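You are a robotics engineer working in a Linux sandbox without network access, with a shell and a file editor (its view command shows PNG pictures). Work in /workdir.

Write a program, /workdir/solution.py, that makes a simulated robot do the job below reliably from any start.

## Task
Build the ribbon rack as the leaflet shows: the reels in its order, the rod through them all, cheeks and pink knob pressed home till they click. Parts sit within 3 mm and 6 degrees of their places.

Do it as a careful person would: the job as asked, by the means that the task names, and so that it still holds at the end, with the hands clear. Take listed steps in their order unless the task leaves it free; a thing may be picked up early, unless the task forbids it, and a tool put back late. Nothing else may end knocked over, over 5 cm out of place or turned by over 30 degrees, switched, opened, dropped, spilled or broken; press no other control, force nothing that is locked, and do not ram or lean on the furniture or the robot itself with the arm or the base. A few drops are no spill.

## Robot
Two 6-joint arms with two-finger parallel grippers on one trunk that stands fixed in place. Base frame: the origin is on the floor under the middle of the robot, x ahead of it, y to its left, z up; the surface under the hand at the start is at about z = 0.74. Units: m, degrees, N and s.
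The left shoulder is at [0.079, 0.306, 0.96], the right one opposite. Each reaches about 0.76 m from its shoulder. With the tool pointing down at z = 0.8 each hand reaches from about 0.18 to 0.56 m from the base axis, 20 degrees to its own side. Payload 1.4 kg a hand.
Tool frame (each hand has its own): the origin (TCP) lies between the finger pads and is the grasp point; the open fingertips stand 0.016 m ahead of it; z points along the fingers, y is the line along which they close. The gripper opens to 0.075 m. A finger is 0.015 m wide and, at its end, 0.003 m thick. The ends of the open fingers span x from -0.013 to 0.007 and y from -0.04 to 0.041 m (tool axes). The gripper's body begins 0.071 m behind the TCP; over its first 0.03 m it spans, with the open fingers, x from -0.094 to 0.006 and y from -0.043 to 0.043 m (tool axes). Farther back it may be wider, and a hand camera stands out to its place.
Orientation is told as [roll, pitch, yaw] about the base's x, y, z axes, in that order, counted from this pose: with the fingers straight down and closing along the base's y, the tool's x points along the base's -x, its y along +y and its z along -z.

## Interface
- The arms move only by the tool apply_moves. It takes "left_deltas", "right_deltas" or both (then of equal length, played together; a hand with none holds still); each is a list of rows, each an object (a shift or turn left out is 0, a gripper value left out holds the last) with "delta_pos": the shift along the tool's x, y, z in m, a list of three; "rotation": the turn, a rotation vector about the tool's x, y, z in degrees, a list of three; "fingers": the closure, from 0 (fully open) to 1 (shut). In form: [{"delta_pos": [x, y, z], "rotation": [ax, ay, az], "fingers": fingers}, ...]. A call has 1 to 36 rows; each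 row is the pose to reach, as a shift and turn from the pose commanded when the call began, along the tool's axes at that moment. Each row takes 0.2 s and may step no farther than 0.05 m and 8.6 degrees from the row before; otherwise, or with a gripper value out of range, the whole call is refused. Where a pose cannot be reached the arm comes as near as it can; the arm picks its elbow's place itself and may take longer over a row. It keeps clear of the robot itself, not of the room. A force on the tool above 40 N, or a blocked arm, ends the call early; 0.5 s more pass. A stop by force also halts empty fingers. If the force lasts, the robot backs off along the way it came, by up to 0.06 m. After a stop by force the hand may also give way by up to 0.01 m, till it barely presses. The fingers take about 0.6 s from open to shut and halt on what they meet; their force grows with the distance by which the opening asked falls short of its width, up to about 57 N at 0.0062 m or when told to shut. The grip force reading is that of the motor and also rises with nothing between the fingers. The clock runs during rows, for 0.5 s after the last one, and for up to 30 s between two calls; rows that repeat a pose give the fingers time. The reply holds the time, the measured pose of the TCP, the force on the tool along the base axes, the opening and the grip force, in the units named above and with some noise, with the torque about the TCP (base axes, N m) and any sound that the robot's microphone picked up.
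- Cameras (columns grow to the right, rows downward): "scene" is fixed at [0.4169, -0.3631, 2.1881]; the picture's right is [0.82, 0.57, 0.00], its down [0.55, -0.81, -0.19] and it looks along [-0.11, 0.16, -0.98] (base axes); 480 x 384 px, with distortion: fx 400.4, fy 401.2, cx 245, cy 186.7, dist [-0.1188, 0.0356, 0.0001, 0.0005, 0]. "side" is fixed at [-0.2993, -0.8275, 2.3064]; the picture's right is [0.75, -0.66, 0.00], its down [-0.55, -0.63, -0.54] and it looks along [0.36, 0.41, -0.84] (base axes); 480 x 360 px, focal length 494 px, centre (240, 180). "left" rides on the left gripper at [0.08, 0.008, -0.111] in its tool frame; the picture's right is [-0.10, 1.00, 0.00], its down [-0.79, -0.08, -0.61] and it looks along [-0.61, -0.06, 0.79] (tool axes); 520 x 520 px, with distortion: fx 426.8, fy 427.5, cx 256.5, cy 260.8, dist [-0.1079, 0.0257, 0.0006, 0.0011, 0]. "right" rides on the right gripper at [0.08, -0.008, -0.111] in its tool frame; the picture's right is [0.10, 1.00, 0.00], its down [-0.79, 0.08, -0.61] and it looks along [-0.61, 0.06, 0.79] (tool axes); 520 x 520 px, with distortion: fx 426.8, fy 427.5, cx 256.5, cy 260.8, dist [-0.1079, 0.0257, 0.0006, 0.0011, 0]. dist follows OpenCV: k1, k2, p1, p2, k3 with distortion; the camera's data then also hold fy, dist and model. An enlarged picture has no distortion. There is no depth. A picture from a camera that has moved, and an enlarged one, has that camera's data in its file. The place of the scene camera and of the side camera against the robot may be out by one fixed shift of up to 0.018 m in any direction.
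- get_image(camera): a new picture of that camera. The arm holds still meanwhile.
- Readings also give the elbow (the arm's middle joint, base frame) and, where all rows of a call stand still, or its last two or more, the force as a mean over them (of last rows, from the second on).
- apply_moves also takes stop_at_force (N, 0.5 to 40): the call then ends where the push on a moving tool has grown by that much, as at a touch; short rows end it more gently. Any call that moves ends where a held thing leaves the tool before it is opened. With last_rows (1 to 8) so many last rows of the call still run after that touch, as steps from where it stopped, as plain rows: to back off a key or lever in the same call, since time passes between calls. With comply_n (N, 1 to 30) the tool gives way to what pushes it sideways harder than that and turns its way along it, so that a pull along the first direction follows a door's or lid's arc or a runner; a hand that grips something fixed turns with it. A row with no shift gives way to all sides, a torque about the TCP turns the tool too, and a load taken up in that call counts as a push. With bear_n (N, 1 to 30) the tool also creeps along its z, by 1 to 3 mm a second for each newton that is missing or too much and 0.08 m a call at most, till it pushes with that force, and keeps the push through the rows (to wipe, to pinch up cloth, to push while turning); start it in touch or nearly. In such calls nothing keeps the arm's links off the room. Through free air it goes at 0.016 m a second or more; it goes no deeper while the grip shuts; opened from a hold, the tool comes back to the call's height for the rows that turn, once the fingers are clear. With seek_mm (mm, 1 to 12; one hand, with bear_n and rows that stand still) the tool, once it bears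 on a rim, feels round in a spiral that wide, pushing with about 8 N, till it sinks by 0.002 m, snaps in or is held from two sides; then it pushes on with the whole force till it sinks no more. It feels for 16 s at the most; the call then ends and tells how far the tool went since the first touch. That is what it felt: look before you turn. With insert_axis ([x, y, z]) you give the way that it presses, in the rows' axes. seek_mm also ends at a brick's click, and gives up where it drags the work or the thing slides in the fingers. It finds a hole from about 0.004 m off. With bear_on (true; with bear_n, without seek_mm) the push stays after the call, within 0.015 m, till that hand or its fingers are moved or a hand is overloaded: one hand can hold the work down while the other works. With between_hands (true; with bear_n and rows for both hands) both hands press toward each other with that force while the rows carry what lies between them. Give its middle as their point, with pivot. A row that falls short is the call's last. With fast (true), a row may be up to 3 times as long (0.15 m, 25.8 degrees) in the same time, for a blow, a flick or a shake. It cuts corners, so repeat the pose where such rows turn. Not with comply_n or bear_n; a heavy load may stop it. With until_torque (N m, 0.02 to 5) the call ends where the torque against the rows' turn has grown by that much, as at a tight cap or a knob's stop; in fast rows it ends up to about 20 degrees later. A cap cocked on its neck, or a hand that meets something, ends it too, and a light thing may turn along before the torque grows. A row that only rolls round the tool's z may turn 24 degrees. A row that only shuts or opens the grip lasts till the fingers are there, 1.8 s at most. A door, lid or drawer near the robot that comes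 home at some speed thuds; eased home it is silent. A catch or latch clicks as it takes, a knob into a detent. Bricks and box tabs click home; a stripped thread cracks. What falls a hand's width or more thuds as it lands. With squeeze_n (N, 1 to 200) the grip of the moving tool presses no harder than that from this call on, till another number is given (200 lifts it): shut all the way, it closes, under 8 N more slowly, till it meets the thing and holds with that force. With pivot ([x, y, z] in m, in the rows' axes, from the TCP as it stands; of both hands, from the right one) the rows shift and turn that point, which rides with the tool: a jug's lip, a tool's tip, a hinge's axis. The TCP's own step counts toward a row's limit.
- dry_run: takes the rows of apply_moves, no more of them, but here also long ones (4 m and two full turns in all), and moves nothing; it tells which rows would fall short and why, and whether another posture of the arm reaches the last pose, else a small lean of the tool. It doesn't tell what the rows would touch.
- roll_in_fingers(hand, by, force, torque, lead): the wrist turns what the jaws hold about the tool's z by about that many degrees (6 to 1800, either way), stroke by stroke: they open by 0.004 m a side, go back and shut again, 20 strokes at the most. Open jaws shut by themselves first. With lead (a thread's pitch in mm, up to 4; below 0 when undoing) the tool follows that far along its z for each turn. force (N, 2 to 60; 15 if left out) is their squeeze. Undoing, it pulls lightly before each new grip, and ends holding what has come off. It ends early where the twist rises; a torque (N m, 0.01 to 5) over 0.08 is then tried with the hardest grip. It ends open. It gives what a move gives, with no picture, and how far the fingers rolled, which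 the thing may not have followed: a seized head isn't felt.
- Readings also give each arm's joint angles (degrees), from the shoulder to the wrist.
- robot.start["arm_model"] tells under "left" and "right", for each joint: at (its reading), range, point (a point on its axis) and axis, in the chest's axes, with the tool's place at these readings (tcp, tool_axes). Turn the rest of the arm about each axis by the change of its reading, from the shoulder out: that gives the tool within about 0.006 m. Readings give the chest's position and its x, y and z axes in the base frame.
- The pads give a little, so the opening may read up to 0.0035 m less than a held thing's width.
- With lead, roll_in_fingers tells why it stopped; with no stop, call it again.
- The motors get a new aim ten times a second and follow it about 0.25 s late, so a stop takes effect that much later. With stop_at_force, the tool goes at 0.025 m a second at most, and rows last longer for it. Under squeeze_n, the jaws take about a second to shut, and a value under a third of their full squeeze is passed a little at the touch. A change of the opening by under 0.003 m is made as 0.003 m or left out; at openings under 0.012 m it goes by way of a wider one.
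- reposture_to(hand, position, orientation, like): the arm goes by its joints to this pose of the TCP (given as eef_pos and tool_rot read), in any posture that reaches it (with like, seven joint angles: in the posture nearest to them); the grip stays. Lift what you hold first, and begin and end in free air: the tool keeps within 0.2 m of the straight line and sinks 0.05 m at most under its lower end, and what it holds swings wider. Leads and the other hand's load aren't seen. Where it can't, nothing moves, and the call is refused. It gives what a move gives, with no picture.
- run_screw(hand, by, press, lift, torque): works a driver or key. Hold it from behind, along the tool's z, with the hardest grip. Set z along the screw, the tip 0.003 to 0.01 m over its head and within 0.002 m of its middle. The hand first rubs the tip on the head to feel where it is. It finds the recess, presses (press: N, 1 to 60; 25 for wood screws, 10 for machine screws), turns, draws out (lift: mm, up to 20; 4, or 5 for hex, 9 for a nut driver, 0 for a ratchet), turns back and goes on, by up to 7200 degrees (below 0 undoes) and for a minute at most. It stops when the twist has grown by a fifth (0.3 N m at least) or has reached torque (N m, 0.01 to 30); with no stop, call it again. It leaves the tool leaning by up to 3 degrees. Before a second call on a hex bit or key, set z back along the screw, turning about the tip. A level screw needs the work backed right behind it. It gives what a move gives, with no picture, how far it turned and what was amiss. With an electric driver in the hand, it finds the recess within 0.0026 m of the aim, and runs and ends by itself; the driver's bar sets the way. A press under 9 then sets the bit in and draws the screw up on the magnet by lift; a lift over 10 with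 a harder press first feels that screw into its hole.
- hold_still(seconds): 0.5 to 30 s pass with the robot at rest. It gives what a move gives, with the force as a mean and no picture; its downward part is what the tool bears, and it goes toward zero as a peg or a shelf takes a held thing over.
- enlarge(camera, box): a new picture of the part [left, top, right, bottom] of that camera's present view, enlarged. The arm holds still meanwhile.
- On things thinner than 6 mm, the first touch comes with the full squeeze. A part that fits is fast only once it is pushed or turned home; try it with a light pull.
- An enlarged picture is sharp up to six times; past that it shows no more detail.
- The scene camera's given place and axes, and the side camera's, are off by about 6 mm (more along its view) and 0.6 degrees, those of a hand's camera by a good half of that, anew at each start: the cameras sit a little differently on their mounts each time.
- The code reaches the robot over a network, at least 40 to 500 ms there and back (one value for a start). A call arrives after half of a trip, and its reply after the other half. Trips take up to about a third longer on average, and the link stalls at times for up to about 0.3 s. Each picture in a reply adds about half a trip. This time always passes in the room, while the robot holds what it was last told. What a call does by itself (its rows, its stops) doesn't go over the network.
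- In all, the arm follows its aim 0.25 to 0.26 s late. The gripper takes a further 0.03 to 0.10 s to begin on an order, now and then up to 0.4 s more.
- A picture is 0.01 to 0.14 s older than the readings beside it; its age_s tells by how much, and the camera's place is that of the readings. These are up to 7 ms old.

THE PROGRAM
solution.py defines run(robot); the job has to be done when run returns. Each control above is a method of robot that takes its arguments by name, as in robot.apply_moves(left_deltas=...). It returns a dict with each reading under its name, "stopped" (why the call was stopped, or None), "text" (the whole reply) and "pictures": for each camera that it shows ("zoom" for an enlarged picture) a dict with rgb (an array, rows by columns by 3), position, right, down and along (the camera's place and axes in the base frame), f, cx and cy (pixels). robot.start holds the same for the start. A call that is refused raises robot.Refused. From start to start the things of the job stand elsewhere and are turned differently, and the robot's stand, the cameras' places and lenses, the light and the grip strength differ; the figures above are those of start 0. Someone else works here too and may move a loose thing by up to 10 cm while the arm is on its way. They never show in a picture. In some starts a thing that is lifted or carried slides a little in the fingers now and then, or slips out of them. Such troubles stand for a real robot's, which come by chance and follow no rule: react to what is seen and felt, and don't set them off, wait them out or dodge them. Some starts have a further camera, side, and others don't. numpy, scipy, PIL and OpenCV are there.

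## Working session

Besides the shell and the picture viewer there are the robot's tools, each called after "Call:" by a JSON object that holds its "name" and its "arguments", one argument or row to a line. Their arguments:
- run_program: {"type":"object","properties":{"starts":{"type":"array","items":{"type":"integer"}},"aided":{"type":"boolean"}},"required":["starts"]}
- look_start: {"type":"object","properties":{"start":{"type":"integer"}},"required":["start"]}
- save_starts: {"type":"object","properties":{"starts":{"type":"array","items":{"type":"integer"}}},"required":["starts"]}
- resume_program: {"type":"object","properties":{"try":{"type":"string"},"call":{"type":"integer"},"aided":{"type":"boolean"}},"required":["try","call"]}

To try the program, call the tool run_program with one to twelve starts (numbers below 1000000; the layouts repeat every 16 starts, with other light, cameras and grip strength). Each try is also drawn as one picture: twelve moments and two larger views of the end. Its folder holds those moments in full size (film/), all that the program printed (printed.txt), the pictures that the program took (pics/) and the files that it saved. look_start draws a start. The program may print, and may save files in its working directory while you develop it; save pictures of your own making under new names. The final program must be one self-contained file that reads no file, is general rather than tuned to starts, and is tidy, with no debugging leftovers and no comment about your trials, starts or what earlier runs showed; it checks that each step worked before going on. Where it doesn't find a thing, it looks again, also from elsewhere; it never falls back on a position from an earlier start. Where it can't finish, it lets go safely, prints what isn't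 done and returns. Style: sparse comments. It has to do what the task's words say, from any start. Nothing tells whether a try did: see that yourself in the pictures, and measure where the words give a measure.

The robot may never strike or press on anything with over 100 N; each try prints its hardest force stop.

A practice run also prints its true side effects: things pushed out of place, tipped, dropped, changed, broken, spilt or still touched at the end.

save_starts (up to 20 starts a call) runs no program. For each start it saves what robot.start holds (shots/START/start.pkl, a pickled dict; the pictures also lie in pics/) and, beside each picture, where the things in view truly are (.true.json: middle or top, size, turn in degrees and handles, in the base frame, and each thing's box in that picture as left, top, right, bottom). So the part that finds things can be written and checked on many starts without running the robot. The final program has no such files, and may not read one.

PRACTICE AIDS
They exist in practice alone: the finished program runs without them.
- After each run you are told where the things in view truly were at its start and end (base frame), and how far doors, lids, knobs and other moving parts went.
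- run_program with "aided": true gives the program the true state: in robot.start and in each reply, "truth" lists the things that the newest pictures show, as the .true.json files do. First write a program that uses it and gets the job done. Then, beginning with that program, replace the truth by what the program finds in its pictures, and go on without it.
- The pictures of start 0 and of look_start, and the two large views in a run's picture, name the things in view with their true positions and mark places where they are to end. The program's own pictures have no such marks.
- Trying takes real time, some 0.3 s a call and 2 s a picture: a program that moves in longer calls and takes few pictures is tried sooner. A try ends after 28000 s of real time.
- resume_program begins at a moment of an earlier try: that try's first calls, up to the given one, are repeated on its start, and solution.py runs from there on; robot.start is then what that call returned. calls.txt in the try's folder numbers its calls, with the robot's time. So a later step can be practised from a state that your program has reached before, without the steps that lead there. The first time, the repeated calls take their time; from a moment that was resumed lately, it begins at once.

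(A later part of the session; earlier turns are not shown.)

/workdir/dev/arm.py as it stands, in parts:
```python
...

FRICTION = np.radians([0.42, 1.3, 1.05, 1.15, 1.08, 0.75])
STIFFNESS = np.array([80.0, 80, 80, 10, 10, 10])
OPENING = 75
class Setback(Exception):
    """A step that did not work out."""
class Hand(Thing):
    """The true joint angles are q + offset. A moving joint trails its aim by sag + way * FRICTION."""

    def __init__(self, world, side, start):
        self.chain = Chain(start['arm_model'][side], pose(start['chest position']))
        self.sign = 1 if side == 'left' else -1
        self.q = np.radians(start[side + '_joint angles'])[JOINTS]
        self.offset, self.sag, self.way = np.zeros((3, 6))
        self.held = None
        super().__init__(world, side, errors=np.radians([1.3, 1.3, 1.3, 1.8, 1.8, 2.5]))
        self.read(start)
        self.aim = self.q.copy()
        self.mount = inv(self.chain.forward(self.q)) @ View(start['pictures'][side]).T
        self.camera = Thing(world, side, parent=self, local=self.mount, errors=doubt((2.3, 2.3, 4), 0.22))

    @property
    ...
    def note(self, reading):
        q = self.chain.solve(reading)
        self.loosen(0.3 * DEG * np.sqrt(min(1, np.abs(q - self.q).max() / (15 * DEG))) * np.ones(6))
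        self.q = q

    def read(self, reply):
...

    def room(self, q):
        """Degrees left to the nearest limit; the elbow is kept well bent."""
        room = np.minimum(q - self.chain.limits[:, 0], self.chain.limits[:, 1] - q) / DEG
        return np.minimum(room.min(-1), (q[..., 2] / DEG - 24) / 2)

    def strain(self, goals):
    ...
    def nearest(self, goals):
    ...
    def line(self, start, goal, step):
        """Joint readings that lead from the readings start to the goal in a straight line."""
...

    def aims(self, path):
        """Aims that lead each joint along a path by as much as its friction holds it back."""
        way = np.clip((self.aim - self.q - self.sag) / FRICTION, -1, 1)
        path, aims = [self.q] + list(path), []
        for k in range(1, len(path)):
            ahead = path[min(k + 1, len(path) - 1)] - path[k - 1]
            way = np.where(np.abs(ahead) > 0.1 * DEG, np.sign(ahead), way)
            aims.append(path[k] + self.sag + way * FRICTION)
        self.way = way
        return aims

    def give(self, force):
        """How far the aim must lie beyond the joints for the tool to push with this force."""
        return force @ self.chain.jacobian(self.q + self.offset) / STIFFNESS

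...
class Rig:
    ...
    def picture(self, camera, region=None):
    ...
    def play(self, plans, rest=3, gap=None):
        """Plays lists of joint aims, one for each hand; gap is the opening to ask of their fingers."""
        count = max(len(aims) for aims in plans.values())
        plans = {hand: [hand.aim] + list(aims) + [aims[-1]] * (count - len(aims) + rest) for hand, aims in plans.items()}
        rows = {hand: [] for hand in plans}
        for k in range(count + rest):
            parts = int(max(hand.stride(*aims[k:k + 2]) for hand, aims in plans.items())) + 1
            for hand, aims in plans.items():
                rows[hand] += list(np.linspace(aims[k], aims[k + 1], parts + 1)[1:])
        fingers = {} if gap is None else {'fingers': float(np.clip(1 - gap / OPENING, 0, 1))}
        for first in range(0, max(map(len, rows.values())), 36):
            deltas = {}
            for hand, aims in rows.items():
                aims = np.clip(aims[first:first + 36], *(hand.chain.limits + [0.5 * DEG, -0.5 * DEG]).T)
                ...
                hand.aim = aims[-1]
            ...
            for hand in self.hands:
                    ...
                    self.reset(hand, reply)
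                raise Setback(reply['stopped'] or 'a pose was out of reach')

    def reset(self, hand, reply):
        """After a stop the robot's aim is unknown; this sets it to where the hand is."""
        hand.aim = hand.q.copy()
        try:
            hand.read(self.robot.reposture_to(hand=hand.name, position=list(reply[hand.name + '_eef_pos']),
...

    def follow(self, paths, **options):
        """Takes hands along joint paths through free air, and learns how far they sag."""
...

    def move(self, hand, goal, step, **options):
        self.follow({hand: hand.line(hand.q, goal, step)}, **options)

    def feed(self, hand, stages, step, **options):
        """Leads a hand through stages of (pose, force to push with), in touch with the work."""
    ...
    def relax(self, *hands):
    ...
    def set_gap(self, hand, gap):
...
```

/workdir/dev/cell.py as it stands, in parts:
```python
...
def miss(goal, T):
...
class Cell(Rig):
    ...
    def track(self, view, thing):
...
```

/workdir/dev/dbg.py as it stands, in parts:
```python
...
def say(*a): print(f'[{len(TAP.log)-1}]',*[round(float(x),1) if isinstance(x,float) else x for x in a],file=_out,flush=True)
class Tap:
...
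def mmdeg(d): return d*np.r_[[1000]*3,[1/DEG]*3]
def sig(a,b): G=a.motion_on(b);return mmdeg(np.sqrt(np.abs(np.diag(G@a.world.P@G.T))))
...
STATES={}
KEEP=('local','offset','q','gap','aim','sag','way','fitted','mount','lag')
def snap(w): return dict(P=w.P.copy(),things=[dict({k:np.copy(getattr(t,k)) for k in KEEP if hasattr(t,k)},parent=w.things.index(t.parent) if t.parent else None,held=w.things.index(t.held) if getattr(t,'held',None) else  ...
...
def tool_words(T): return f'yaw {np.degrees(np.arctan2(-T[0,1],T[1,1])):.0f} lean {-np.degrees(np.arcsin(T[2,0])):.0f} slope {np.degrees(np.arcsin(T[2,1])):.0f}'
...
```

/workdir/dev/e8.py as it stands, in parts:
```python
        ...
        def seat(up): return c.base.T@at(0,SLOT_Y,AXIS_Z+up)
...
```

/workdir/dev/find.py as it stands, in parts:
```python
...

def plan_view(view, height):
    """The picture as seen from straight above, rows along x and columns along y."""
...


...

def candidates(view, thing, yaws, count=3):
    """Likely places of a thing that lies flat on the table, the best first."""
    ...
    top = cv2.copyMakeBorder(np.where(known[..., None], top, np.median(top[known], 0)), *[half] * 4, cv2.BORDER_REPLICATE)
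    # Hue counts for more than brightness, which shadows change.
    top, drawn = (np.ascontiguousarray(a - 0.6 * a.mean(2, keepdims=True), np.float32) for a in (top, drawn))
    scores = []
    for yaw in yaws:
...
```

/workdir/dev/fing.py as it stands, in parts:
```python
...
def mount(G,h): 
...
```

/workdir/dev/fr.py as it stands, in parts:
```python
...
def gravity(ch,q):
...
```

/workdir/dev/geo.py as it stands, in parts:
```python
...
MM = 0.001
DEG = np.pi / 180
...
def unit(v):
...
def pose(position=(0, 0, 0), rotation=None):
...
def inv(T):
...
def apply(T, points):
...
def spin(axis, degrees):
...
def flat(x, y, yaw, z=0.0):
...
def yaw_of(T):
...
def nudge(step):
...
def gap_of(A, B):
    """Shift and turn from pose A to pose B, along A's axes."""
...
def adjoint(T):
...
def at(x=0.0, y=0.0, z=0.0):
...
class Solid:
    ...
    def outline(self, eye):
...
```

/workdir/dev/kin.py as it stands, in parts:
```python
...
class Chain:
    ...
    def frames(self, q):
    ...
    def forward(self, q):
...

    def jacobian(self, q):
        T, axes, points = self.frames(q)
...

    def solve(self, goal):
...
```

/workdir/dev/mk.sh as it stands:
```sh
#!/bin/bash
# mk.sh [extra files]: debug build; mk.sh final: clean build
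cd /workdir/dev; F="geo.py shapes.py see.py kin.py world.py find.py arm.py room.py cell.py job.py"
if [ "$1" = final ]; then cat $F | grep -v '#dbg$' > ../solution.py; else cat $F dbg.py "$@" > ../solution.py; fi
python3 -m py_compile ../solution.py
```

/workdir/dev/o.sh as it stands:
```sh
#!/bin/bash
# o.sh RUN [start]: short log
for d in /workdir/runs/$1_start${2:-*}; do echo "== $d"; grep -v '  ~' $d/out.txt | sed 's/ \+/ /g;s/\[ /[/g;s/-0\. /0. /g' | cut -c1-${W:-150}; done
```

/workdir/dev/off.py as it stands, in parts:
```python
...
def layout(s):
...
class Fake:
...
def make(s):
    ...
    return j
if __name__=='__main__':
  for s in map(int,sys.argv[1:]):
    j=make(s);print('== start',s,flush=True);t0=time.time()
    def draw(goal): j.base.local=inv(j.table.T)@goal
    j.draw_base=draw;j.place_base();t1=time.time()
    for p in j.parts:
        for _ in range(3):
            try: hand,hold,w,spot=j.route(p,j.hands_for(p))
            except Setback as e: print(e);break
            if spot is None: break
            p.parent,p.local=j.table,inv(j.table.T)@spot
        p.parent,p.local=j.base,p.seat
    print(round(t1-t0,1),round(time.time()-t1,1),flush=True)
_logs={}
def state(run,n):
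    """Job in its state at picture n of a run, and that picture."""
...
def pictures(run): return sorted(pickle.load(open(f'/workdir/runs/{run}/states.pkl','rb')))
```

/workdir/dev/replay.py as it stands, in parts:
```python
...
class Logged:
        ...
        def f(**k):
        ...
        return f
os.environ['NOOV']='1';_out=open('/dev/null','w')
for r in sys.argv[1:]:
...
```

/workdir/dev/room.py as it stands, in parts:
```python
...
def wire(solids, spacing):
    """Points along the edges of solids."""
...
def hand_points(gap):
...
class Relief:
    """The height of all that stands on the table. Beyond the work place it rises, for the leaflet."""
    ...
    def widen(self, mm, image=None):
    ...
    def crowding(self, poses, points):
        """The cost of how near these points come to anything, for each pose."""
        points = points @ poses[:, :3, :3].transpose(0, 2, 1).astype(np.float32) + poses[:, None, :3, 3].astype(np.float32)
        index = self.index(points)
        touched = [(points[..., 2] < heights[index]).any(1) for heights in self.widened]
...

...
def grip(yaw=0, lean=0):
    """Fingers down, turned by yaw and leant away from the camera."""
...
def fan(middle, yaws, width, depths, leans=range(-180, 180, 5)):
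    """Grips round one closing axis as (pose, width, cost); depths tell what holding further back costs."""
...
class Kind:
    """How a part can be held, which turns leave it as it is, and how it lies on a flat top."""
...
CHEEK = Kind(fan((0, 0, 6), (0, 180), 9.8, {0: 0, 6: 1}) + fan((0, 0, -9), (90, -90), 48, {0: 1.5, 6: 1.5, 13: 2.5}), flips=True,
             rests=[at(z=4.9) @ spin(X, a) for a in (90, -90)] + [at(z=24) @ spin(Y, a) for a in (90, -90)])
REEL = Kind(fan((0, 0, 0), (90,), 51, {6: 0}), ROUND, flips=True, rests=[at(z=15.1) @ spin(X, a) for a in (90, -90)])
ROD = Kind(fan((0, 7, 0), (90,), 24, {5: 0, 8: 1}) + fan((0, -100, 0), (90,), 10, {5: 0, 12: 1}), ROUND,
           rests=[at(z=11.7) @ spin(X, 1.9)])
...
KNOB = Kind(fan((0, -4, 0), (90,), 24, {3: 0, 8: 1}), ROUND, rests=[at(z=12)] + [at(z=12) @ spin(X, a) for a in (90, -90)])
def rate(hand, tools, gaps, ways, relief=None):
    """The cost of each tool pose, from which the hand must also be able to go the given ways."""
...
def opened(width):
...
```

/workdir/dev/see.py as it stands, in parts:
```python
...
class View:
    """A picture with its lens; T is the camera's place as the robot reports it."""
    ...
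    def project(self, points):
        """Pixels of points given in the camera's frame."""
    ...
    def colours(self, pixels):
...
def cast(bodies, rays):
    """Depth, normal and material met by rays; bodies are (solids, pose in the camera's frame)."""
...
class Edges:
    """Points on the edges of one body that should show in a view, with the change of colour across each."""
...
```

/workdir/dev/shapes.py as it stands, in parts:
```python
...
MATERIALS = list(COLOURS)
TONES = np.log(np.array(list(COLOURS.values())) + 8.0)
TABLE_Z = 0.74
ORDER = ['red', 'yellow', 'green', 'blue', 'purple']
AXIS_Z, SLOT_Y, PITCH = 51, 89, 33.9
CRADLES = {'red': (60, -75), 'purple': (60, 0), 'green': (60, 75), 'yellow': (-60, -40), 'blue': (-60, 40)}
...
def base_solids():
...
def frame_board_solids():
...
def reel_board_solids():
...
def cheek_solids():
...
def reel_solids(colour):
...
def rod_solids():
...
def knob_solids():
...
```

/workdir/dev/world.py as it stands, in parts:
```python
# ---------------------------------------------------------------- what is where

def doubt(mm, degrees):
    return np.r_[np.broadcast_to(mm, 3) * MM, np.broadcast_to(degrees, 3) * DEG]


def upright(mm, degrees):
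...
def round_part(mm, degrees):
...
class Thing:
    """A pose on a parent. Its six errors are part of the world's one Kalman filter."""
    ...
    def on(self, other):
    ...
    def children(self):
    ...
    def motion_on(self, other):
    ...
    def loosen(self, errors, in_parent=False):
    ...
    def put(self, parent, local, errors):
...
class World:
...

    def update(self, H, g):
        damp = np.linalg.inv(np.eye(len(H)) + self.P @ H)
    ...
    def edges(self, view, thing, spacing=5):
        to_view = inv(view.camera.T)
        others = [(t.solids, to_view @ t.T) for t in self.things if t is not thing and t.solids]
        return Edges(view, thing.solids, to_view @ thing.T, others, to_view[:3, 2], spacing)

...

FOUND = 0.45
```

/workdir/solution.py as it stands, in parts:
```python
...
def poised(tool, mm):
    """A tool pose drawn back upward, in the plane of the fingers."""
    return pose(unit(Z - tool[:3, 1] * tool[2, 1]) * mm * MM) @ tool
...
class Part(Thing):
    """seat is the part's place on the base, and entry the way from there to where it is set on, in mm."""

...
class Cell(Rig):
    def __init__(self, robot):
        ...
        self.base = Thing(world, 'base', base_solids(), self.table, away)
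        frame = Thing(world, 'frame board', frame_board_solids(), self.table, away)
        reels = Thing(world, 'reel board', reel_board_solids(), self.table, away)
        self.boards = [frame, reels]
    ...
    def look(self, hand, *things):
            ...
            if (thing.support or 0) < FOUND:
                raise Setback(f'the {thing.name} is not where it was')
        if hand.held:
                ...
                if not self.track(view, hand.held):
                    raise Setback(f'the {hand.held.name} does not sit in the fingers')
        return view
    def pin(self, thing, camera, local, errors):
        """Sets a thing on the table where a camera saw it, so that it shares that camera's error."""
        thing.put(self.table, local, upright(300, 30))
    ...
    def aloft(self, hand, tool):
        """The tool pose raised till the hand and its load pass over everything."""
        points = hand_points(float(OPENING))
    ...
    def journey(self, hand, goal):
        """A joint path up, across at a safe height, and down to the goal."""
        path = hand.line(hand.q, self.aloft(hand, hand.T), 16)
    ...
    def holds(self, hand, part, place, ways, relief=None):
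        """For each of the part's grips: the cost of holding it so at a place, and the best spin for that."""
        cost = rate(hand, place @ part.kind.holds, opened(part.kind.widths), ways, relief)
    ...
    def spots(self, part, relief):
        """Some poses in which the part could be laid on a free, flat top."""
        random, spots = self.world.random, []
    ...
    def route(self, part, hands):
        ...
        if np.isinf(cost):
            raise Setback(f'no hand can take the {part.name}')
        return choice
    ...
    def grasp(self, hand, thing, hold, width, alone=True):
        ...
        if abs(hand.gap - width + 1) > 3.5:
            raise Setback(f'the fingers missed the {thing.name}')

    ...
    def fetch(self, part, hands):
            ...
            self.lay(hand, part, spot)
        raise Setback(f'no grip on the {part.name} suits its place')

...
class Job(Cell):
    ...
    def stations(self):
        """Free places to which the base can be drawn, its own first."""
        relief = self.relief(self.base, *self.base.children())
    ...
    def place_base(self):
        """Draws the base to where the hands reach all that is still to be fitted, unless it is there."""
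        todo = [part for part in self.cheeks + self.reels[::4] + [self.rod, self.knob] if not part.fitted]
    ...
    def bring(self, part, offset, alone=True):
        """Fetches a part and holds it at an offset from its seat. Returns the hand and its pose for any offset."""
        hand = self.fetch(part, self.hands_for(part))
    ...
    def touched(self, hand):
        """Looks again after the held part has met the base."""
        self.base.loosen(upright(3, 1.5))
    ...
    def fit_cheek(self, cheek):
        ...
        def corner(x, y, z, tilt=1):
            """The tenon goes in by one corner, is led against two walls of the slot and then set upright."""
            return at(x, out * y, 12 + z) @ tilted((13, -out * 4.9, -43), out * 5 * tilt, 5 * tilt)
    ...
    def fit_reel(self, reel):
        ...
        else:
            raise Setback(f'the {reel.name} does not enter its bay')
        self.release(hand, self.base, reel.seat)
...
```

```bash
cd /workdir/dev; sed -i "s/^os.environ\['NOOV'\]='1';_out=open('\/dev\/null','w')/os.environ['NOOV']='1';import off;off._out=open('\/dev\/null','w')/" replay.py; cat > flex.py <<'E'
from fr import *
import off;off._out=open('/dev/null','w');os.environ['NOOV']='1'
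rows=[]
for run in sys.argv[1:]:
    last={}
    for n in pictures(run):
        j,v=state(run,n);h=v.camera.parent
        if h is None: continue
        best=None
        for t in [j.base]+j.boards:
            if miss(t.T,h.T)<260 and (best is None or miss(t.T,h.T)<miss(best.T,h.T)): best=t
        if best is None: continue
        t=best;j.track(v,t)
        if (t.support or 0)<.55: continue
        j.world.P[:]=0;t.loosen(doubt(1.5,.7));j.world.track(v,[t]+t.children())
        G=t.motion_on(v.camera);C=G@j.world.P@G.T
        cur=dict(t=t.name,n=n,q=h.q.copy(),lag=h.aim-h.q,off=h.offset,cam=v.camera.local,M=t.on(v.camera),C=C,g=gravity(h.chain,h.q),held=h.held is not None)
        p=last.get(h.name);last[h.name]=cur
        if not p or p['t']!=t.name or n-p['n']>4: continue
        # thing pose in world according to each picture, same offsets
        W=[h.chain.forward(d['q']+cur['off'])@cur['cam']@d['M'] for d in (p,cur)]
        r=gap_of(W[0],W[1]);Js=[]
        for d in (p,cur):
            _,ax,pt=h.chain.frames(d['q']+cur['off']);Js.append(adjoint(inv(W[1]))@np.vstack([np.cross(pt,ax).T,ax.T]))
        rows.append((run,n,r,Js[1]*cur['lag']-Js[0]*p['lag'],Js[1]*np.tanh(cur['lag']/(.3*DEG))-Js[0]*np.tanh(p['lag']/(.3*DEG)),Js[1]*cur['g']-Js[0]*p['g'],p['C']+C))
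pickle.dump(rows,open('/tmp/flex.pkl','wb'));print(len(rows))
E
python3 flex.py 018_start4 018_start14 018_start11; cat > t.py <<'E'
import pickle,numpy as np
np.set_printoptions(precision=3,suppress=True,linewidth=200)
R=pickle.load(open('/tmp/flex.pkl','rb'));S=np.r_[[1e3]*3,[57.3]*3]
def fit(rows,f,name):
    A=[];y=[]
    for run,n,r,L,B,G,C in rows:
        W=np.linalg.inv(np.linalg.cholesky(C+np.diag((np.r_[[.4]*3,[.1]*3]/S)**2)));A.append(W@f(L,B,G));y.append(W@r)
    A=np.array(A);y=np.array(y);w=np.ones(len(y))
    for _ in range(20):
        H=np.einsum('n,nik,nil->kl',w,A,A)+1e-6*np.eye(A.shape[2]);c=np.linalg.solve(H,np.einsum('n,nik,ni->k',w,A,y));e=y-A@c;w=1/(1+(e**2).sum(1)/10)
    res=np.array([r[2]-f(*r[3:6])@c for r in rows])*S
    print(name,c,'+-',np.sqrt(np.diag(np.linalg.inv(H))),'chi',np.median((e**2).sum(1)).round(1),'res',np.median(abs(res),0).round(2))
for rows in (R,[r for r in R if r[0].endswith('t4')],[r for r in R if r[0].endswith('t14')]):
    print(len(rows))
    fit(rows,lambda L,B,G:L[:,:1]*0,'none')
    fit(rows,lambda L,B,G:L,'lag')
    fit(rows,lambda L,B,G:B/57.3,'backlash')
    fit(rows,lambda L,B,G:np.c_[L,-G[:,1:3]/80],'lag+grav')
E
python3 t.py
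```

```text
79
79
none [0.] +- [1000.] chi 24.0 res [0.78 0.7  1.01 0.14 0.1  0.14]
lag [0.43  0.065 0.034 0.054 0.107 0.018] +- [0.019 0.003 0.006 0.007 0.011 0.026] chi 7.1 res [0.41 0.54 0.47 0.06 0.08 0.08]
backlash [0.208 0.114 0.035 0.062 0.115 0.007] +- [0.009 0.007 0.008 0.012 0.012 0.019] chi 6.7 res [0.33 0.48 0.56 0.1  0.08 0.07]
lag+grav [0.424 0.068 0.031 0.054 0.114 0.024 0.12  0.022] +- [0.019 0.003 0.006 0.007 0.011 0.026 0.04  0.033] chi 7.4 res [0.42 0.55 0.44 0.07 0.08 0.08]
35
none [0.] +- [1000.] chi 17.6 res [0.78 0.68 0.44 0.17 0.09 0.12]
lag [0.408 0.039 0.026 0.034 0.125 0.074] +- [0.029 0.004 0.009 0.014 0.015 0.042] chi 5.8 res [0.4  0.48 0.24 0.1  0.08 0.1 ]
backlash [0.195 0.079 0.043 0.064 0.125 0.044] +- [0.013 0.008 0.011 0.018 0.015 0.03 ] chi 3.9 res [0.33 0.49 0.23 0.11 0.07 0.07]
lag+grav [0.399 0.038 0.023 0.035 0.126 0.066 0.036 0.06 ] +- [0.03  0.005 0.009 0.013 0.014 0.043 0.055 0.042] chi 5.2 res [0.43 0.43 0.21 0.07 0.08 0.1 ]
35
none [0.] +- [1000.] chi 40.1 res [0.77 1.08 1.69 0.12 0.12 0.14]
lag [0.426 0.087 0.041 0.066 0.081 0.038] +- [0.024 0.004 0.009 0.009 0.017 0.038] chi 6.1 res [0.32 0.58 0.33 0.05 0.08 0.06]
backlash [0.221 0.171 0.037 0.092 0.104 0.013] +- [0.012 0.009 0.012 0.016 0.019 0.026] chi 5.5 res [0.35 0.5  0.44 0.08 0.11 0.06]
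lag+grav [ 0.426  0.087  0.041  0.066  0.081  0.038  0.001 -0.   ] +- [0.024 0.004 0.009 0.009 0.017 0.038 0.087 0.057] chi 6.1 res [0.32 0.58 0.33 0.05 0.08 0.06]
```

```bash
cd /workdir/dev; cat > t.py <<'E'
from off import *
import off;off._out=open('/dev/null','w');os.environ['NOOV']='1'
for run,ns in (('018_start11',(16,18,20,23,28,35)),('018_start4',(27,29,45,47)),('018_start14',(16,18,34,36))):
  for n in ns:
    if n in (16,27,45,34): j,v=state(run,n);ref=v.camera.parent.held.local.copy();S0=snap(j.world)
    out=[]
    for rep in range(3):
        j,v=state(run,n);h=v.camera.parent;j.world.random=np.random.default_rng(rep)
        h.held.put(h,ref,np.zeros(6));h.held.loosen(doubt((1,.4,1),1) if rep==0 else doubt((6,.5,6),(1,12,1)),in_parent=True)
        j.track(v,h.held);out+=[round(h.held.support,2),mmdeg(gap_of(ref,h.held.local))[[0,2,4]]]
    print(run[4:],n,*out,sig(h.held,h)[[0,2,4]])
E
python3 t.py | sed 's/np.float64//g'
```

```text
start11 16 0.74 [-0.3 -2.4  0.4] 0.77 [ 0.3 -7.2 -8.3] 0.83 [ 0.7 -7.3 -7.9] [1.  0.4 1.3]
start11 18 0.7 [ 0.1 -2.4 -0.1] 0.83 [ -0.9  -6.9 -10.6] 0.65 [ 1.1 -1.7  4.4] [1.  0.3 2.1]
start11 20 0.7 [-0.1 -2.4 -0.1] 0.78 [ 0.7 -7.2 -8.7] 0.76 [ 0.1 -6.8 -8.9] [1.  0.5 1.5]
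start11 23 0.79 [-0.  -2.3 -0. ] 0.77 [ 0.5 -5.5 -6.8] 0.85 [ -0.6  -6.9 -10.1] [0.9 0.4 1.1]
start11 28 0.74 [ 0.1 -2.4 -0. ] 0.86 [-1.4 -6.5 -9.3] 0.84 [-1.3 -6.5 -9.3] [0.7 0.3 0.9]
start11 35 0.73 [ 0.9 -1.  -0.6] 0.88 [ 1.9 -7.  -5. ] 0.91 [ 2.2 -7.  -4.6] [0.7 0.3 2.2]
start4 27 0.85 [-0.  1. -0.] 0.89 [-0.9  0.9 -5.5] 0.9 [-0.9  0.9 -5.6] [0.8 0.7 3.6]
start4 29 0.99 [ 0.8 -0.1 -0.3] 0.98 [ 0.3  0.1 -0.4] 0.98 [ 0.6 -0.  -0. ] [0.7 0.4 0.8]
start4 45 0.96 [ 0.4  0.5 -0.3] 0.91 [-0.3  0.8 -2. ] 0.93 [-0.4  0.9 -2.2] [0.7 0.5 1.7]
start4 47 0.98 [ 0.2  0.6 -0.6] 0.94 [-1.   1.3 -3.5] 0.94 [-1.1  1.4 -3.8] [0.6 0.5 1.3]
start14 16 0.85 [ 0.9  0.3 -0.7] 0.85 [ 4.5 -0.2 -7.5] 0.9 [ 1.8 -0.5 -1.6] [0.9 0.6 0.9]
start14 18 0.82 [ 0.9  0.1 -0.6] 0.9 [ 0.9 -0.  -1.1] 0.93 [ 1.2 -0.2 -1.1] [0.6 0.3 0.8]
start14 34 0.94 [-0.2 -0.1  0.2] 0.98 [ 0.9 -1.5  0.9] 0.97 [ 0.4 -0.3  1.8] [1.  0.4 3. ]
start14 36 0.94 [-0.1 -0.1  0.3] 0.99 [ 0.1 -0.2  1. ] 0.97 [ 0.1 -0.2  0.9] [1.  0.5 2.8]
```

```bash
cd /workdir/dev; mkdir -p old/v018; cp geo.py shapes.py see.py kin.py world.py find.py arm.py room.py cell.py job.py old/v018/; cat > t.py <<'E'
import pickle,numpy as np
D=pickle.load(open('/tmp/fr.pkl','rb'))
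from fr import *
j=make(4);ch=j.left.chain
R=[]
for run,d in D.items():
    for x in d:
        if x['side']=='left':
            T,ax,p=ch.frames(x['q']);R.append((np.hypot(*(p[3]-p[0])[:2]),np.hypot(*(p[5]-p[0])[:2]),x['g'][1],x['g'][2]))
R=np.array(R)
np.set_printoptions(precision=3)
for k in (0,1):
    A=np.c_[np.ones(len(R)),R[:,k]];c=np.linalg.lstsq(A,R[:,2],rcond=None)[0];print(c,np.std(A@c-R[:,2]),R[:,k].min(),R[:,k].max())
print(ch.links,ch.pillar,ch.wrist,np.degrees(ch.limits).T)
E
python3 t.py; cd ..; python3 mont.py pics/m.png 4 0.9 shots/{0,1,2,3,5,6,9,10,12,13,14,15}/pics/000_scene.png
```

```text
[-2.278 31.407] 0.2549785414534561 0.32072307178398823 0.519213374953765
[-1.299 26.937] 0.2282401411786743 0.28103602107240877 0.5657368541393573
[0.041+0.02j 0.264+0.j   0.245-0.06j 0.074-0.j  ] [0.06  0.3   0.919] [-0.044  0.    -0.166] [[-148.  -88.    2.  -88.    2. -118.]
 [ 173.  118.  175.   88.  178.  118.]]
```

View /workdir/pics/m.png

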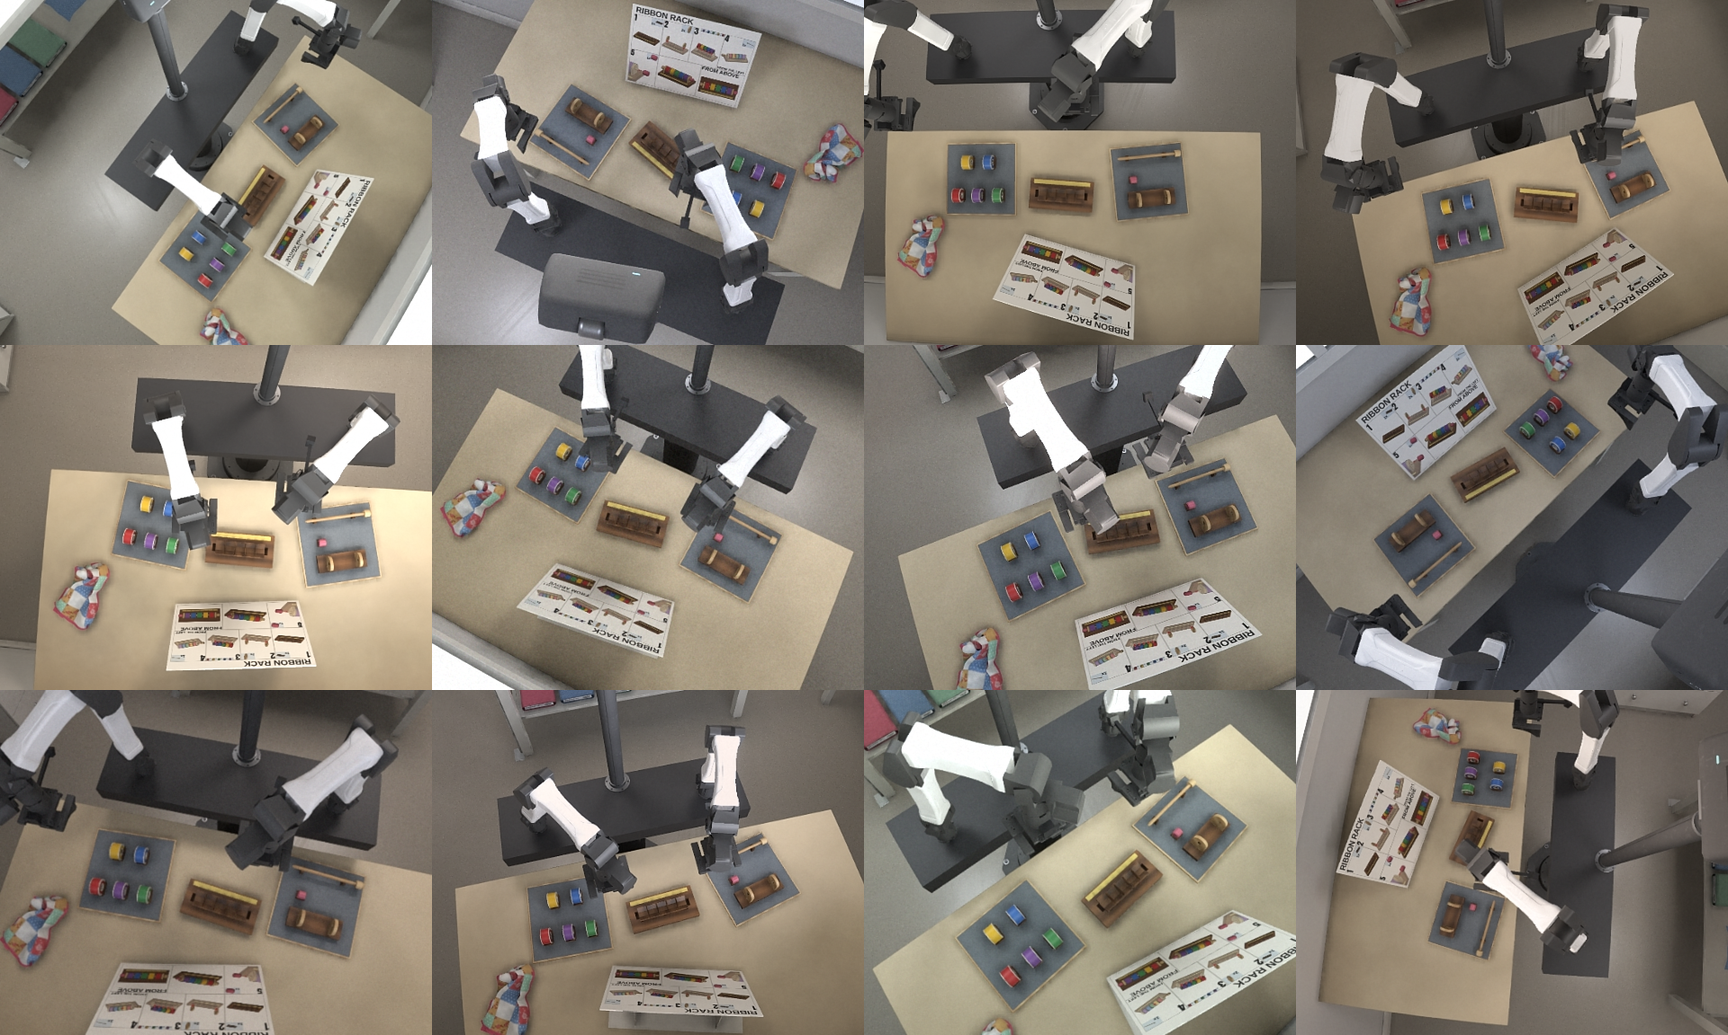

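```bash
cd /workdir/dev; python3 - <<'E'
def sub(f,a,b):
    s=open(f).read();assert s.count(a)==1,(f,a,s.count(a));open(f,'w').write(s.replace(a,b))
sub('kin.py',"    def jacobian(self, q):","""    def reach(self, q):
        return (self.links @ np.exp(1j * np.cumsum(np.r_[0, q[1:4]]))).imag

    def jacobian(self, q):""")
sub('world.py',"    def update(self, H, g):","""    def state(self):
        return self.P.copy(), [dict(vars(thing)) for thing in self.things]

    def restore(self, state):
        self.P = state[0].copy()
        for thing, values in zip(self.things, state[1]):
            vars(thing).update(values)

    def bodies(self, camera, without):
        return [(t.solids, t.on(camera)) for t in self.things if t is not without and t.solids]

    def update(self, H, g):""")
sub('world.py',"""        to_view = inv(view.camera.T)
        others = [(t.solids, to_view @ t.T) for t in self.things if t is not thing and t.solids]
        return Edges(view, thing.solids, to_view @ thing.T, others, to_view[:3, 2], spacing)""",
"""        return Edges(view, thing.solids, thing.on(view.camera), self.bodies(view.camera, thing), view.camera.T[2, :3], spacing)""")
sub('world.py',"\n\nFOUND = 0.45\n","")
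sub('world.py',"what is where\n\n","what is where\n\nFOUND = 0.45\n\n\n")
sub('arm.py',"FRICTION = np.radians([0.42, 1.3, 1.05, 1.15, 1.08, 0.75])","FRICTION = np.radians([0.62, 0.6, 0.95, 1.25, 1.3, 0.75])\nFRICTION_PER_METRE = np.radians([0, 2.7, 0, 0, 0, 0])\nBACKLASH = np.radians([0.2, 0.11, 0.04, 0.07, 0.12, 0.02])\nSAG = np.radians([0, -0.27, -0.08, 0, 0, 0])")
sub('arm.py','A moving joint trails its aim by sag + way * FRICTION."""','A moving joint trails its aim by sag + way * friction."""')
sub('arm.py',"""        self.offset, self.sag, self.way = np.zeros((3, 6))
        self.held = None
""","""        self.aim, self.offset, self.way = self.q, np.zeros(6), np.zeros(6)
        self.sag, self.rubbing = SAG, FRICTION
        self.held, self.shut = None, False
""")
sub('arm.py',"""        self.aim = self.q.copy()
        self.mount = inv(self.chain.forward(self.q)) @ View(start['pictures'][side]).T
        self.camera = Thing(world, side, parent=self, local=self.mount, errors=doubt((2.3, 2.3, 4), 0.22))
""","""        self.aim = self.reading
        self.mount = inv(self.chain.forward(self.reading)) @ View(start['pictures'][side]).T
        self.camera = Thing(world, side, parent=self, local=self.mount, errors=doubt((2.3, 2.3, 4), 0.22))
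        self.camera.overview = View(start['pictures'][side], self.camera)
""")
sub('arm.py',"""        q = self.chain.solve(reading)
""","""        self.reading = self.chain.solve(reading)
        q = self.reading - BACKLASH * np.tanh((self.aim - self.reading) / (0.3 * DEG))
""")
s=open('arm.py').read()
a=s.index("    def aims(self, path):");b=s.index("    def give(self, force):")
s=s[:a]+'''    def friction(self, q):
        return self.rubbing + FRICTION_PER_METRE * self.chain.reach(q)

    def aims(self, path):
        """Aims that lead each joint along a path by as much as its friction holds it back."""
        way = np.clip((self.aim - self.q - self.sag) / self.friction(self.q), -1, 1)
        stuck, aims = self.q, []
        for q, following in zip(path, list(path[1:]) + [path[-1]]):
            moving = np.abs(following - stuck) > 0.12 * DEG
            way, stuck = np.where(moving, np.sign(following - stuck), way), np.where(moving, q, stuck)
            aims.append(q + self.sag + way * self.friction(q))
        self.way = way
        return aims

    def learn(self, pace):
        """Corrects sag and friction by where the joints have come to rest, unless something held them up."""
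        error = self.aim - self.q - self.sag - self.way * self.friction(self.q)
        say('     lag', self.name, error / DEG * 10, pace / DEG * self.way)  #dbg
        if np.abs(error).max() < 1.2 * DEG:
            error = 0.12 * error * ((0.08 * DEG < pace) & (pace < 1.5 * DEG))
            self.sag, self.rubbing = self.sag + error, self.rubbing + error * self.way

'''+s[b:]
a=s.index("    def follow(self, paths");b=s.index("    def move(self, hand")
s=s[:a]+'''    def follow(self, paths, rest=3, gap=None):
        """Takes hands along joint paths through free air."""
        tails = {hand: ([hand.q] + path)[-4:] for hand, path in paths.items()}
        self.play({hand: hand.aims(path) for hand, path in paths.items()}, rest, gap)
        for hand, tail in tails.items():
            if rest >= 3:
                hand.learn(np.abs(tail[-1] - tail[0]) / (len(tail) - 1))

'''+s[b:]
s=s.replace("        hand.aim = hand.q.copy()\n","        hand.aim = hand.reading\n")
s=s.replace("""                raise Setback(reply['stopped'] or 'a pose was out of reach')
""","""                raise Setback(reply['stopped'] or 'a pose was out of reach')
            for hand in self.hands:
                if hand.emptied():
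                    raise Setback(f'the {hand.held.name} has left the fingers')
""")
s=s.replace("    def room(self, q):","""    def emptied(self):
        return bool(self.held) and self.gap < min(self.grip_gap - 2, 6)

    def room(self, q):""")
s=s.replace("self.held, self.shut = None, False","self.held, self.shut, self.grip_gap = None, False, 0")
s=s.replace("self.gap < min(self.grip_gap - 2, 6)","self.gap < 6").replace("self.held, self.shut, self.grip_gap = None, False, 0","self.held, self.shut = None, False")
open('arm.py','w').write(s)

s=open('find.py').read().rstrip()+'\n'
s=s.replace('''def plan_view(view, height):''','''def hues(tones):
    """Logarithmic colours in which brightness, which shadows change, counts for less."""
    return np.ascontiguousarray(tones - 0.6 * tones.mean(-1, keepdims=True), np.float32)


def plan_view(view, height):''')
s=s.replace('''    # Hue counts for more than brightness, which shadows change.
    top, drawn = (np.ascontiguousarray(a - 0.6 * a.mean(2, keepdims=True), np.float32) for a in (top, drawn))
    scores = []''','''    top, drawn, scores = hues(top), hues(drawn), []''')
s+='''

def skin(solids, random):
    """Points spread over the outside of a body, with their normals and materials."""
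    corners = np.concatenate([solid.points for solid in solids])
    found = []
    for eye in Rotation.random(60, random_state=random).apply(X):
        rays = random.uniform(corners.min(0), corners.max(0), (12, 3)) - eye
        rays /= np.linalg.norm(rays, axis=1, keepdims=True)
        depth, normals, material = cast([(solids, pose(-eye))], rays)
        hit = np.isfinite(depth)
        found.append((eye + rays[hit] * depth[hit, None], normals[hit], material[hit]))
    return [np.concatenate(column)[:: max(1, sum(len(f[0]) for f in found) // 250)] for column in zip(*found)]


def carried(poses, points):
    """Points taken along by each of many poses."""
    poses = poses.astype(np.float32)
    return points.astype(np.float32) @ poses[:, :3, :3].transpose(0, 2, 1) + poses[:, None, :3, 3]


class Clues:
    """For each pixel and material: how much more it looks like that than like what is known to be there."""

    def __init__(self, view, part, relief):
        self.view, self.part, self.T = view, part, view.camera.T
        pixels = np.stack(np.meshgrid(np.arange(0, view.width, 2), np.arange(0, view.height, 2)), -1)
        rays = view.rays(pixels)
        depth, _, material = cast(part.world.bodies(view.camera, part), rays.reshape(-1, 3))
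        self.depth, material = np.minimum(depth, 5).reshape(rays.shape[:2]), material.reshape(rays.shape[:2])
        self.ground = apply(self.T, rays * self.depth[..., None])
        seen, palette = hues(np.log(view.smooth[::2, ::2] + 8)), hues(TONES)
        within = relief.within[relief.index(self.ground)]
        palette += np.median((seen - palette[material])[within], 0) if within.any() else 0
        present = (material[..., None] == np.arange(len(palette))).astype(np.uint8)
        for k in np.flatnonzero(present[within].sum(0) > 300):
            palette[k] = np.median(seen[within & (material == k)], 0)
        apart = np.linalg.norm(seen[:, :, None] - palette, axis=-1)
        usual = np.where(cv2.dilate(present, np.ones((3, 3), np.uint8)), apart, 0.4).min(-1)
        if not view.camera.parent:
            first = view.camera.overview
            change = seen - hues(np.log(first.colours(first.project(rays)) + 8))
            change = cv2.erode(np.linalg.norm(change - np.median(change, (0, 1)), axis=-1), np.ones((3, 3), np.uint8))
            usual = np.where(within, usual, np.minimum(usual, change))
        self.worth = np.tanh((usual[..., None] - apart) / 0.12)

    def spots(self, count):
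        """Places on the known surfaces, the more of them where the picture looks like the part."""
        odds = cv2.GaussianBlur(self.worth[..., MATERIALS.index(self.part.solids[0].material)], (0, 0), 1.5).ravel()
        odds = np.maximum(odds, 0).astype(float) ** 3 + 1e-9
        return self.ground.reshape(-1, 3)[self.part.world.random.choice(len(odds), count, p=odds / odds.sum())]

    def score(self, poses):
        points, normals, materials = self.part.skin
        poses = inv(self.T) @ poses
        seen = carried(poses, points)
        reach, pixels = np.linalg.norm(seen, axis=-1), self.view.project(seen)
        facing = np.maximum(-((normals @ poses[:, :3, :3].transpose(0, 2, 1)) * seen).sum(-1) / reach, 0)
        inside = self.view.inside(pixels, 1)
        u, v = np.moveaxis(np.rint(pixels * inside[..., None] / 2).astype(int), -1, 0)
        return 4 * np.mean(facing * inside * (reach < self.depth[v, u] + 5 * MM) * self.worth[v, u, materials], 1)


def resting_pose(part, clues, relief, spots):
    """The pose near some spots in which a part, lying on what is there, best explains the clues; and how well."""
    random, middle = part.world.random, part.skin[0].mean(0)
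    outside, size = np.vstack([part.skin[0], part.points[::3]]), np.linalg.norm(part.skin[0] - middle, axis=1).max()

    def stirred(poses, turns, shifts):
        poses[:, :3, :3] = Rotation.from_rotvec(turns).as_matrix() @ poses[:, :3, :3]
        poses[:, :3, 3] += shifts
        return poses

    poses = np.array(part.kind.rests + [pose()])[random.integers(len(part.kind.rests) + 1, size=len(spots))]
    turns = random.uniform(-np.pi, np.pi, (len(spots), 1)) * Z + random.normal(size=spots.shape) * (random.random((len(spots), 1)) < 0.3)
    poses = stirred(poses, turns, spots - poses[:, :3, 3])
    for width in (9, 6, 4, 3, 2, 1.5, 1, 0):
        points = carried(poses, outside - middle)
        poses[:, 2, 3] += (relief.top[relief.index(points)] - points[..., 2]).max(1)
        scores = np.mean([clue.score(poses @ pose(-middle)) for clue in clues], 0)
        order = np.argsort(3 * poses[:, 2, 3] - scores)[:int(12 * width) + 1]
        if not width:
            return poses[order[0]] @ pose(-middle), scores[order[0]]
        turns, shifts = random.normal(size=(2, 1200, 3)) * width * MM
        turns[::2, :2] = 0
        poses = np.concatenate([poses[order], stirred(poses[random.choice(order, 1200)], turns / size, shifts)])
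'''
open('find.py','w').write(s)
sub('room.py',"        points = points @ poses[:, :3, :3].transpose(0, 2, 1).astype(np.float32) + poses[:, None, :3, 3].astype(np.float32)\n","        points = carried(poses, points)\n")
E
cat > cell.py <<'E'


# ---------------------------------------------------------------- the work place

LIFT = 0.07 * Z
CARRY = 0.085
STEADY, SLID = doubt((0.5, 0.15, 0.5), (0.2, 0.6, 0.2)), doubt((6, 0.5, 6), (1, 12, 1))


def raised(T, mm):
    return at(z=mm) @ T


def poised(tool, mm):
    """A tool pose drawn back upward, in the plane of the fingers."""
    return pose(unit(Z - tool[:3, 1] * tool[2, 1]) * mm * MM) @ tool


def miss(goal, T):
    return np.linalg.norm(goal[:3, 3] - T[:3, 3]) / MM


class Part(Thing):
    """seat is the part's place on the base, and entry the way from there to where it is set on, in mm."""

    def __init__(self, name, solids, parent, local, errors, kind, seat, entry=(0, 0, 0)):
        super().__init__(parent.world, name, solids, parent, local, errors)
        self.kind, self.seat, self.entry = kind, seat, np.array(entry) * MM
        self.points, self.skin = wire(solids, 8), skin(solids, self.world.random)
        self.fitted = self.lost = self.well_held = False


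class Cell(Rig):
    def __init__(self, robot):
        super().__init__(robot)
        world, away = self.world, flat(5, 0, 0)
        self.table = world.table
        self.base = Thing(world, 'base', base_solids(), self.table, away)
        frame = Thing(world, 'frame board', frame_board_solids(), self.table, away)
        reels = Thing(world, 'reel board', reel_board_solids(), self.table, away)
        self.stands = [self.base, frame, reels]
        self.cheeks = [Part(name + ' cheek', cheek_solids(), frame, at(60, side * 50, 53.3), doubt(0.5, 1), CHEEK,
                            at(0, side * SLOT_Y, AXIS_Z)) for name, side in (('right', -1), ('left', 1))]
        self.reels = [Part(colour + ' reel', reel_solids(colour), reels, at(*CRADLES[colour], 35), round_part(0.6, 1), REEL,
                           at(0, (2 - k) * PITCH, 47.8)) for k, colour in enumerate(ORDER)]
        self.rod = Part('rod', rod_solids(), frame, at(-90, 106.5, 34), round_part((0.7, 2, 0.5), 0.3), ROD,
                        at(0, 104.5, AXIS_Z), (0, 228, 0))
        self.knob = Part('knob', knob_solids(), frame, at(-12, -60, 24), round_part(1, 1), KNOB,
                         at(0, -107, AXIS_Z), (0, -35, 0))
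        self.parts = self.cheeks + self.reels + [self.rod, self.knob]
        self.outline = np.zeros((0, 2))
        self.setbacks = 0

    def other(self, hand):
        return self.right if hand is self.left else self.left

    # Going about

    def relief(self, *without):
        things = [t for t in self.stands + [p for p in self.parts if not p.lost] if t.parent not in self.hands]
        return Relief(self.table.T[2, 3], [t for t in things if t not in without], self.outline)

    def aloft(self, hand, tool):
        """The tool pose raised till the hand and its load pass over everything."""
        points = hand_points(float(OPENING))
        if hand.held:
            points = np.vstack([points, apply(hand.held.local, hand.held.points)])
        return pose(Z * max(0, self.table.T[2, 3] + CARRY - apply(tool, points)[:, 2].min())) @ tool

    def journey(self, hand, goal):
        """A joint path up, across at a safe height, and down to the goal."""
        path = hand.line(hand.q, self.aloft(hand, hand.T), 16)
        end = hand.nearest(self.aloft(hand, goal))
        count = int(max(np.abs(end - path[-1]).max() / (6 * DEG), miss(goal, hand.T) / 30)) + 1
        for q in np.linspace(path[-1], end, count + 1)[1:]:
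            path.append(hand.nearest(self.aloft(hand, hand.chain.forward(q + hand.offset))))
        return path + hand.line(path[-1], goal, 12)

    def park(self, *hands):
        goals = {hand: pose((0.25, hand.sign * 0.55, 0.95)) @ grip(hand.sign * 30) for hand in hands}
        paths = {hand: self.journey(hand, goal) for hand, goal in goals.items() if miss(goal, hand.T) > 40}
        if paths:
            self.follow(paths, rest=2)

    def travel(self, hand, goal, alone=True, **options):
        if alone:
            self.park(self.other(hand))
        self.follow({hand: self.journey(hand, goal)}, **options)

    def behold(self, hand, point, yaws, leans, reach, alone=True):
        """Takes a hand to where its camera has a point in the free part of its picture, reach mm off."""
        back = pose(-hand.mount[:3, 3] - reach * MM * unit([-0.36, 0, 1]))
        tools = np.array([pose(point) @ grip(yaw, lean) @ back for lean in leans for yaw in yaws])
        self.travel(hand, tools[hand.strain(tools).argmin()], alone)
        return self.picture(hand.camera)

    # Looking

    def zoom(self, camera, centre, radius):
        view, seen = camera.overview, apply(inv(camera.T), centre)
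        half = min(radius * MM * view.f[0] / abs(seen[2]), view.height / 2 - 1) * np.array([view.width / view.height, 1])
        middle = np.clip(view.project(seen), half, np.array([view.width, view.height]) - half)
        return self.picture(camera, np.r_[middle - half, middle + half])

    def track(self, view, thing):
        """Tracks a thing together with what it lies on and what lies on that. Returns its support."""
        stand = thing.parent if thing.parent in self.stands else thing
        self.world.track(view, [stand] + [part for part in stand.children() if not part.lost])
        return thing.support or 0

    def refit(self, view, thing, doubts, enough):
        """Tracks a thing under growing doubts till its support is enough. A later fit must be clearly better."""
        start = kept = self.world.state()
        best = -1
        for errors in doubts:
            self.world.restore(start)
            thing.loosen(errors, in_parent=thing.parent in self.hands)
            if self.track(view, thing) > best + 0.06:
                best, kept = thing.support or 0, self.world.state()
            if best > enough:
                break
        self.world.restore(kept)
        return best > FOUND

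    def check(self, view, thing):
        wide = upright(12, 4) if thing in self.stands else 4 * thing.kind.slack
        if not self.refit(view, thing, [np.zeros(6), wide], 0.55):
            thing.lost = True
            raise Setback(f'the {thing.name} is not where it was')

    def check_load(self, view, hand):
        if not self.refit(view, hand.held, [STEADY, SLID, SLID], 0.9):
            hand.held.well_held = False
            raise Setback(f'the {hand.held.name} does not sit in the fingers')

    def look(self, hand, thing, load=True):
        """Checks and corrects a thing, and what the hand holds, with the hand's camera."""
        view = self.picture(hand.camera)
        self.check(view, thing)
        if hand.held and load:
            self.check_load(view, hand)
        return view

    def pin(self, thing, camera, local, errors):
        """Sets a thing on the table where a camera saw it, so that it shares that camera's error."""
        thing.put(self.table, local, upright(300, 30))
        G = thing.motion_on(camera)[[0, 1, 5]] / errors[[0, 1, 5], None]
        self.world.update(G.T @ G, np.zeros(G.shape[1]))

    def from_above(self, point, reach):
        """A picture of a point by the camera of a free hand on that side."""
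        hand = min(self.hands, key=lambda hand: bool(hand.held) - hand.sign * point[1])
        heading = np.degrees(np.arctan2(*(point - hand.chain.pillar)[1::-1]))
        return self.behold(hand, point, heading + np.array([0, 40, -40]), (0, -10, 15, 30, 45), reach)

    def outlooks(self):
        for camera in self.fixed:
            yield self.picture(camera)
        for y in (0, 0.3, -0.3):
            yield self.from_above(np.array([0.47, y, TABLE_Z]), 420)

    def locate(self, stand):
        before = self.world.state()
        for view in self.outlooks():
            for score, place in candidates(view, stand, np.arange(-60, 61, 6)):
                say('candidate', stand.name, round(score * 100), place[:2, 3] * 1000, round(yaw_of(place) / DEG))  #dbg
                if score > 0.55:
                    self.pin(stand, view.camera, place, upright(5, 3))
                    self.track(view, stand)
                    if self.track(self.zoom(view.camera, stand.T[:3, 3], 190), stand) > FOUND:
                        self.outline = np.vstack([self.outline, apply(stand.T, stand.solids[0].points)[:, :2]])
                        return
        raise Setback(f'the {stand.name} is nowhere to be seen')

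    def seek(self, part):
        """Finds a lost part by its colours from afar, then makes sure of it with a hand's camera."""
        relief = self.relief()
        tiles = sorted((flat(x, y, 0, TABLE_Z) for x in (0.36, 0.6) for y in np.arange(-0.6, 0.61, 0.24)), key=lambda T: miss(T, part.T))
        last = part.parent, part.local
        for camera in self.fixed + [None]:
            for tile in [part.T] + tiles:
                view = self.zoom(camera, tile[:3, 3], 190) if camera else self.from_above(tile[:3, 3], 400)
                clues = [Clues(view, part, relief)]
                place, score = resting_pose(part, clues, relief, clues[0].spots(4000))
                known = clues[0].score((last[0].T @ last[1])[None])[0]
                say('seek', part.name, tile[:2, 3] * 1000, round(100 * score), round(100 * known), place[:3, 3] * 1000, place[:3, 1] * 10);show_clues(clues, place)  #dbg
                if score < 0.15:
                    continue
                middle = apply(place, part.skin[0].mean(0))
                view = self.from_above(middle, 340 if part is self.rod else 260)
                self.track(view, min(self.stands, key=lambda stand: miss(place, stand.T)))
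                clues.append(Clues(view, part, relief))
                place, score = resting_pose(part, clues, relief, middle + self.world.random.normal(size=(4000, 3)) * 0.01)
                say('  close', round(100 * score), place[:3, 3] * 1000, place[:3, 1] * 10);show_clues(clues, place)  #dbg
                part.lost = part.fitted = False
                for parent, local in (last, (self.table, inv(self.table.T) @ place)):
                    part.put(parent, local, 3 * part.kind.slack)
                    if self.track(view, part) > 0.6 and clues[1].score(part.T[None])[0] > 0.6 * score:
                        say('  found', parent.name, part.T[:3, 3] * 1000, part.T[:3, 1] * 10)  #dbg
                        return
                part.lost = True
                self.park(*self.hands)
        raise Setback(f'the {part.name} is nowhere to be seen')

    def survey(self):
        self.park(*self.hands)
        for stand in self.stands:
            self.locate(stand)
        for hand in self.hands:
            if not hand.held:
                self.world.track(self.picture(hand.camera), [hand])
        for part in self.parts:
            if part.lost and part.parent not in self.hands:
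                self.seek(part)

    # Choosing grips

    def holds(self, hand, part, place, ways, relief=None):
        """For each of the part's grips: the cost of holding it so at a place, and the best spin for that."""
        cost = rate(hand, place @ part.kind.holds, opened(part.kind.widths), ways, relief)
        return cost.min(0), cost.argmin(0)

    def seat_costs(self, hand, part, base, relief=None):
        ways = [LIFT + base[:3, :3] @ part.entry]
        return part.kind.seating + np.min([self.holds(hand, part, base @ part.seat @ flip, ways, relief)[0] + extra
                                           for flip, extra in part.kind.flips], 0)

    def turned(self, hand, place, ways, flips, relief):
        """The cost of setting the held part at a place, and the turn that leaves it the same there and suits the hand."""
        part = hand.held
        turns = np.array([flip @ turn for flip, _ in flips for turn in part.kind.spins])
        cost = rate(hand, place @ turns @ inv(part.local), opened(np.full(len(turns), round(hand.gap))), ways, relief)
        cost += np.repeat([extra for _, extra in flips], len(part.kind.spins))
        return cost.min(), turns[cost.argmin()]

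    def in_lane(self, points):
        """Whether points lie where the rod and the knob are led in."""
        x, y, _ = apply(inv(self.base.T), points).T / MM
        return ((np.abs(x) < 40) & (y > -190)).any()

    def spots(self, part, relief):
        """Some poses in which the part could be laid on a free, flat top."""
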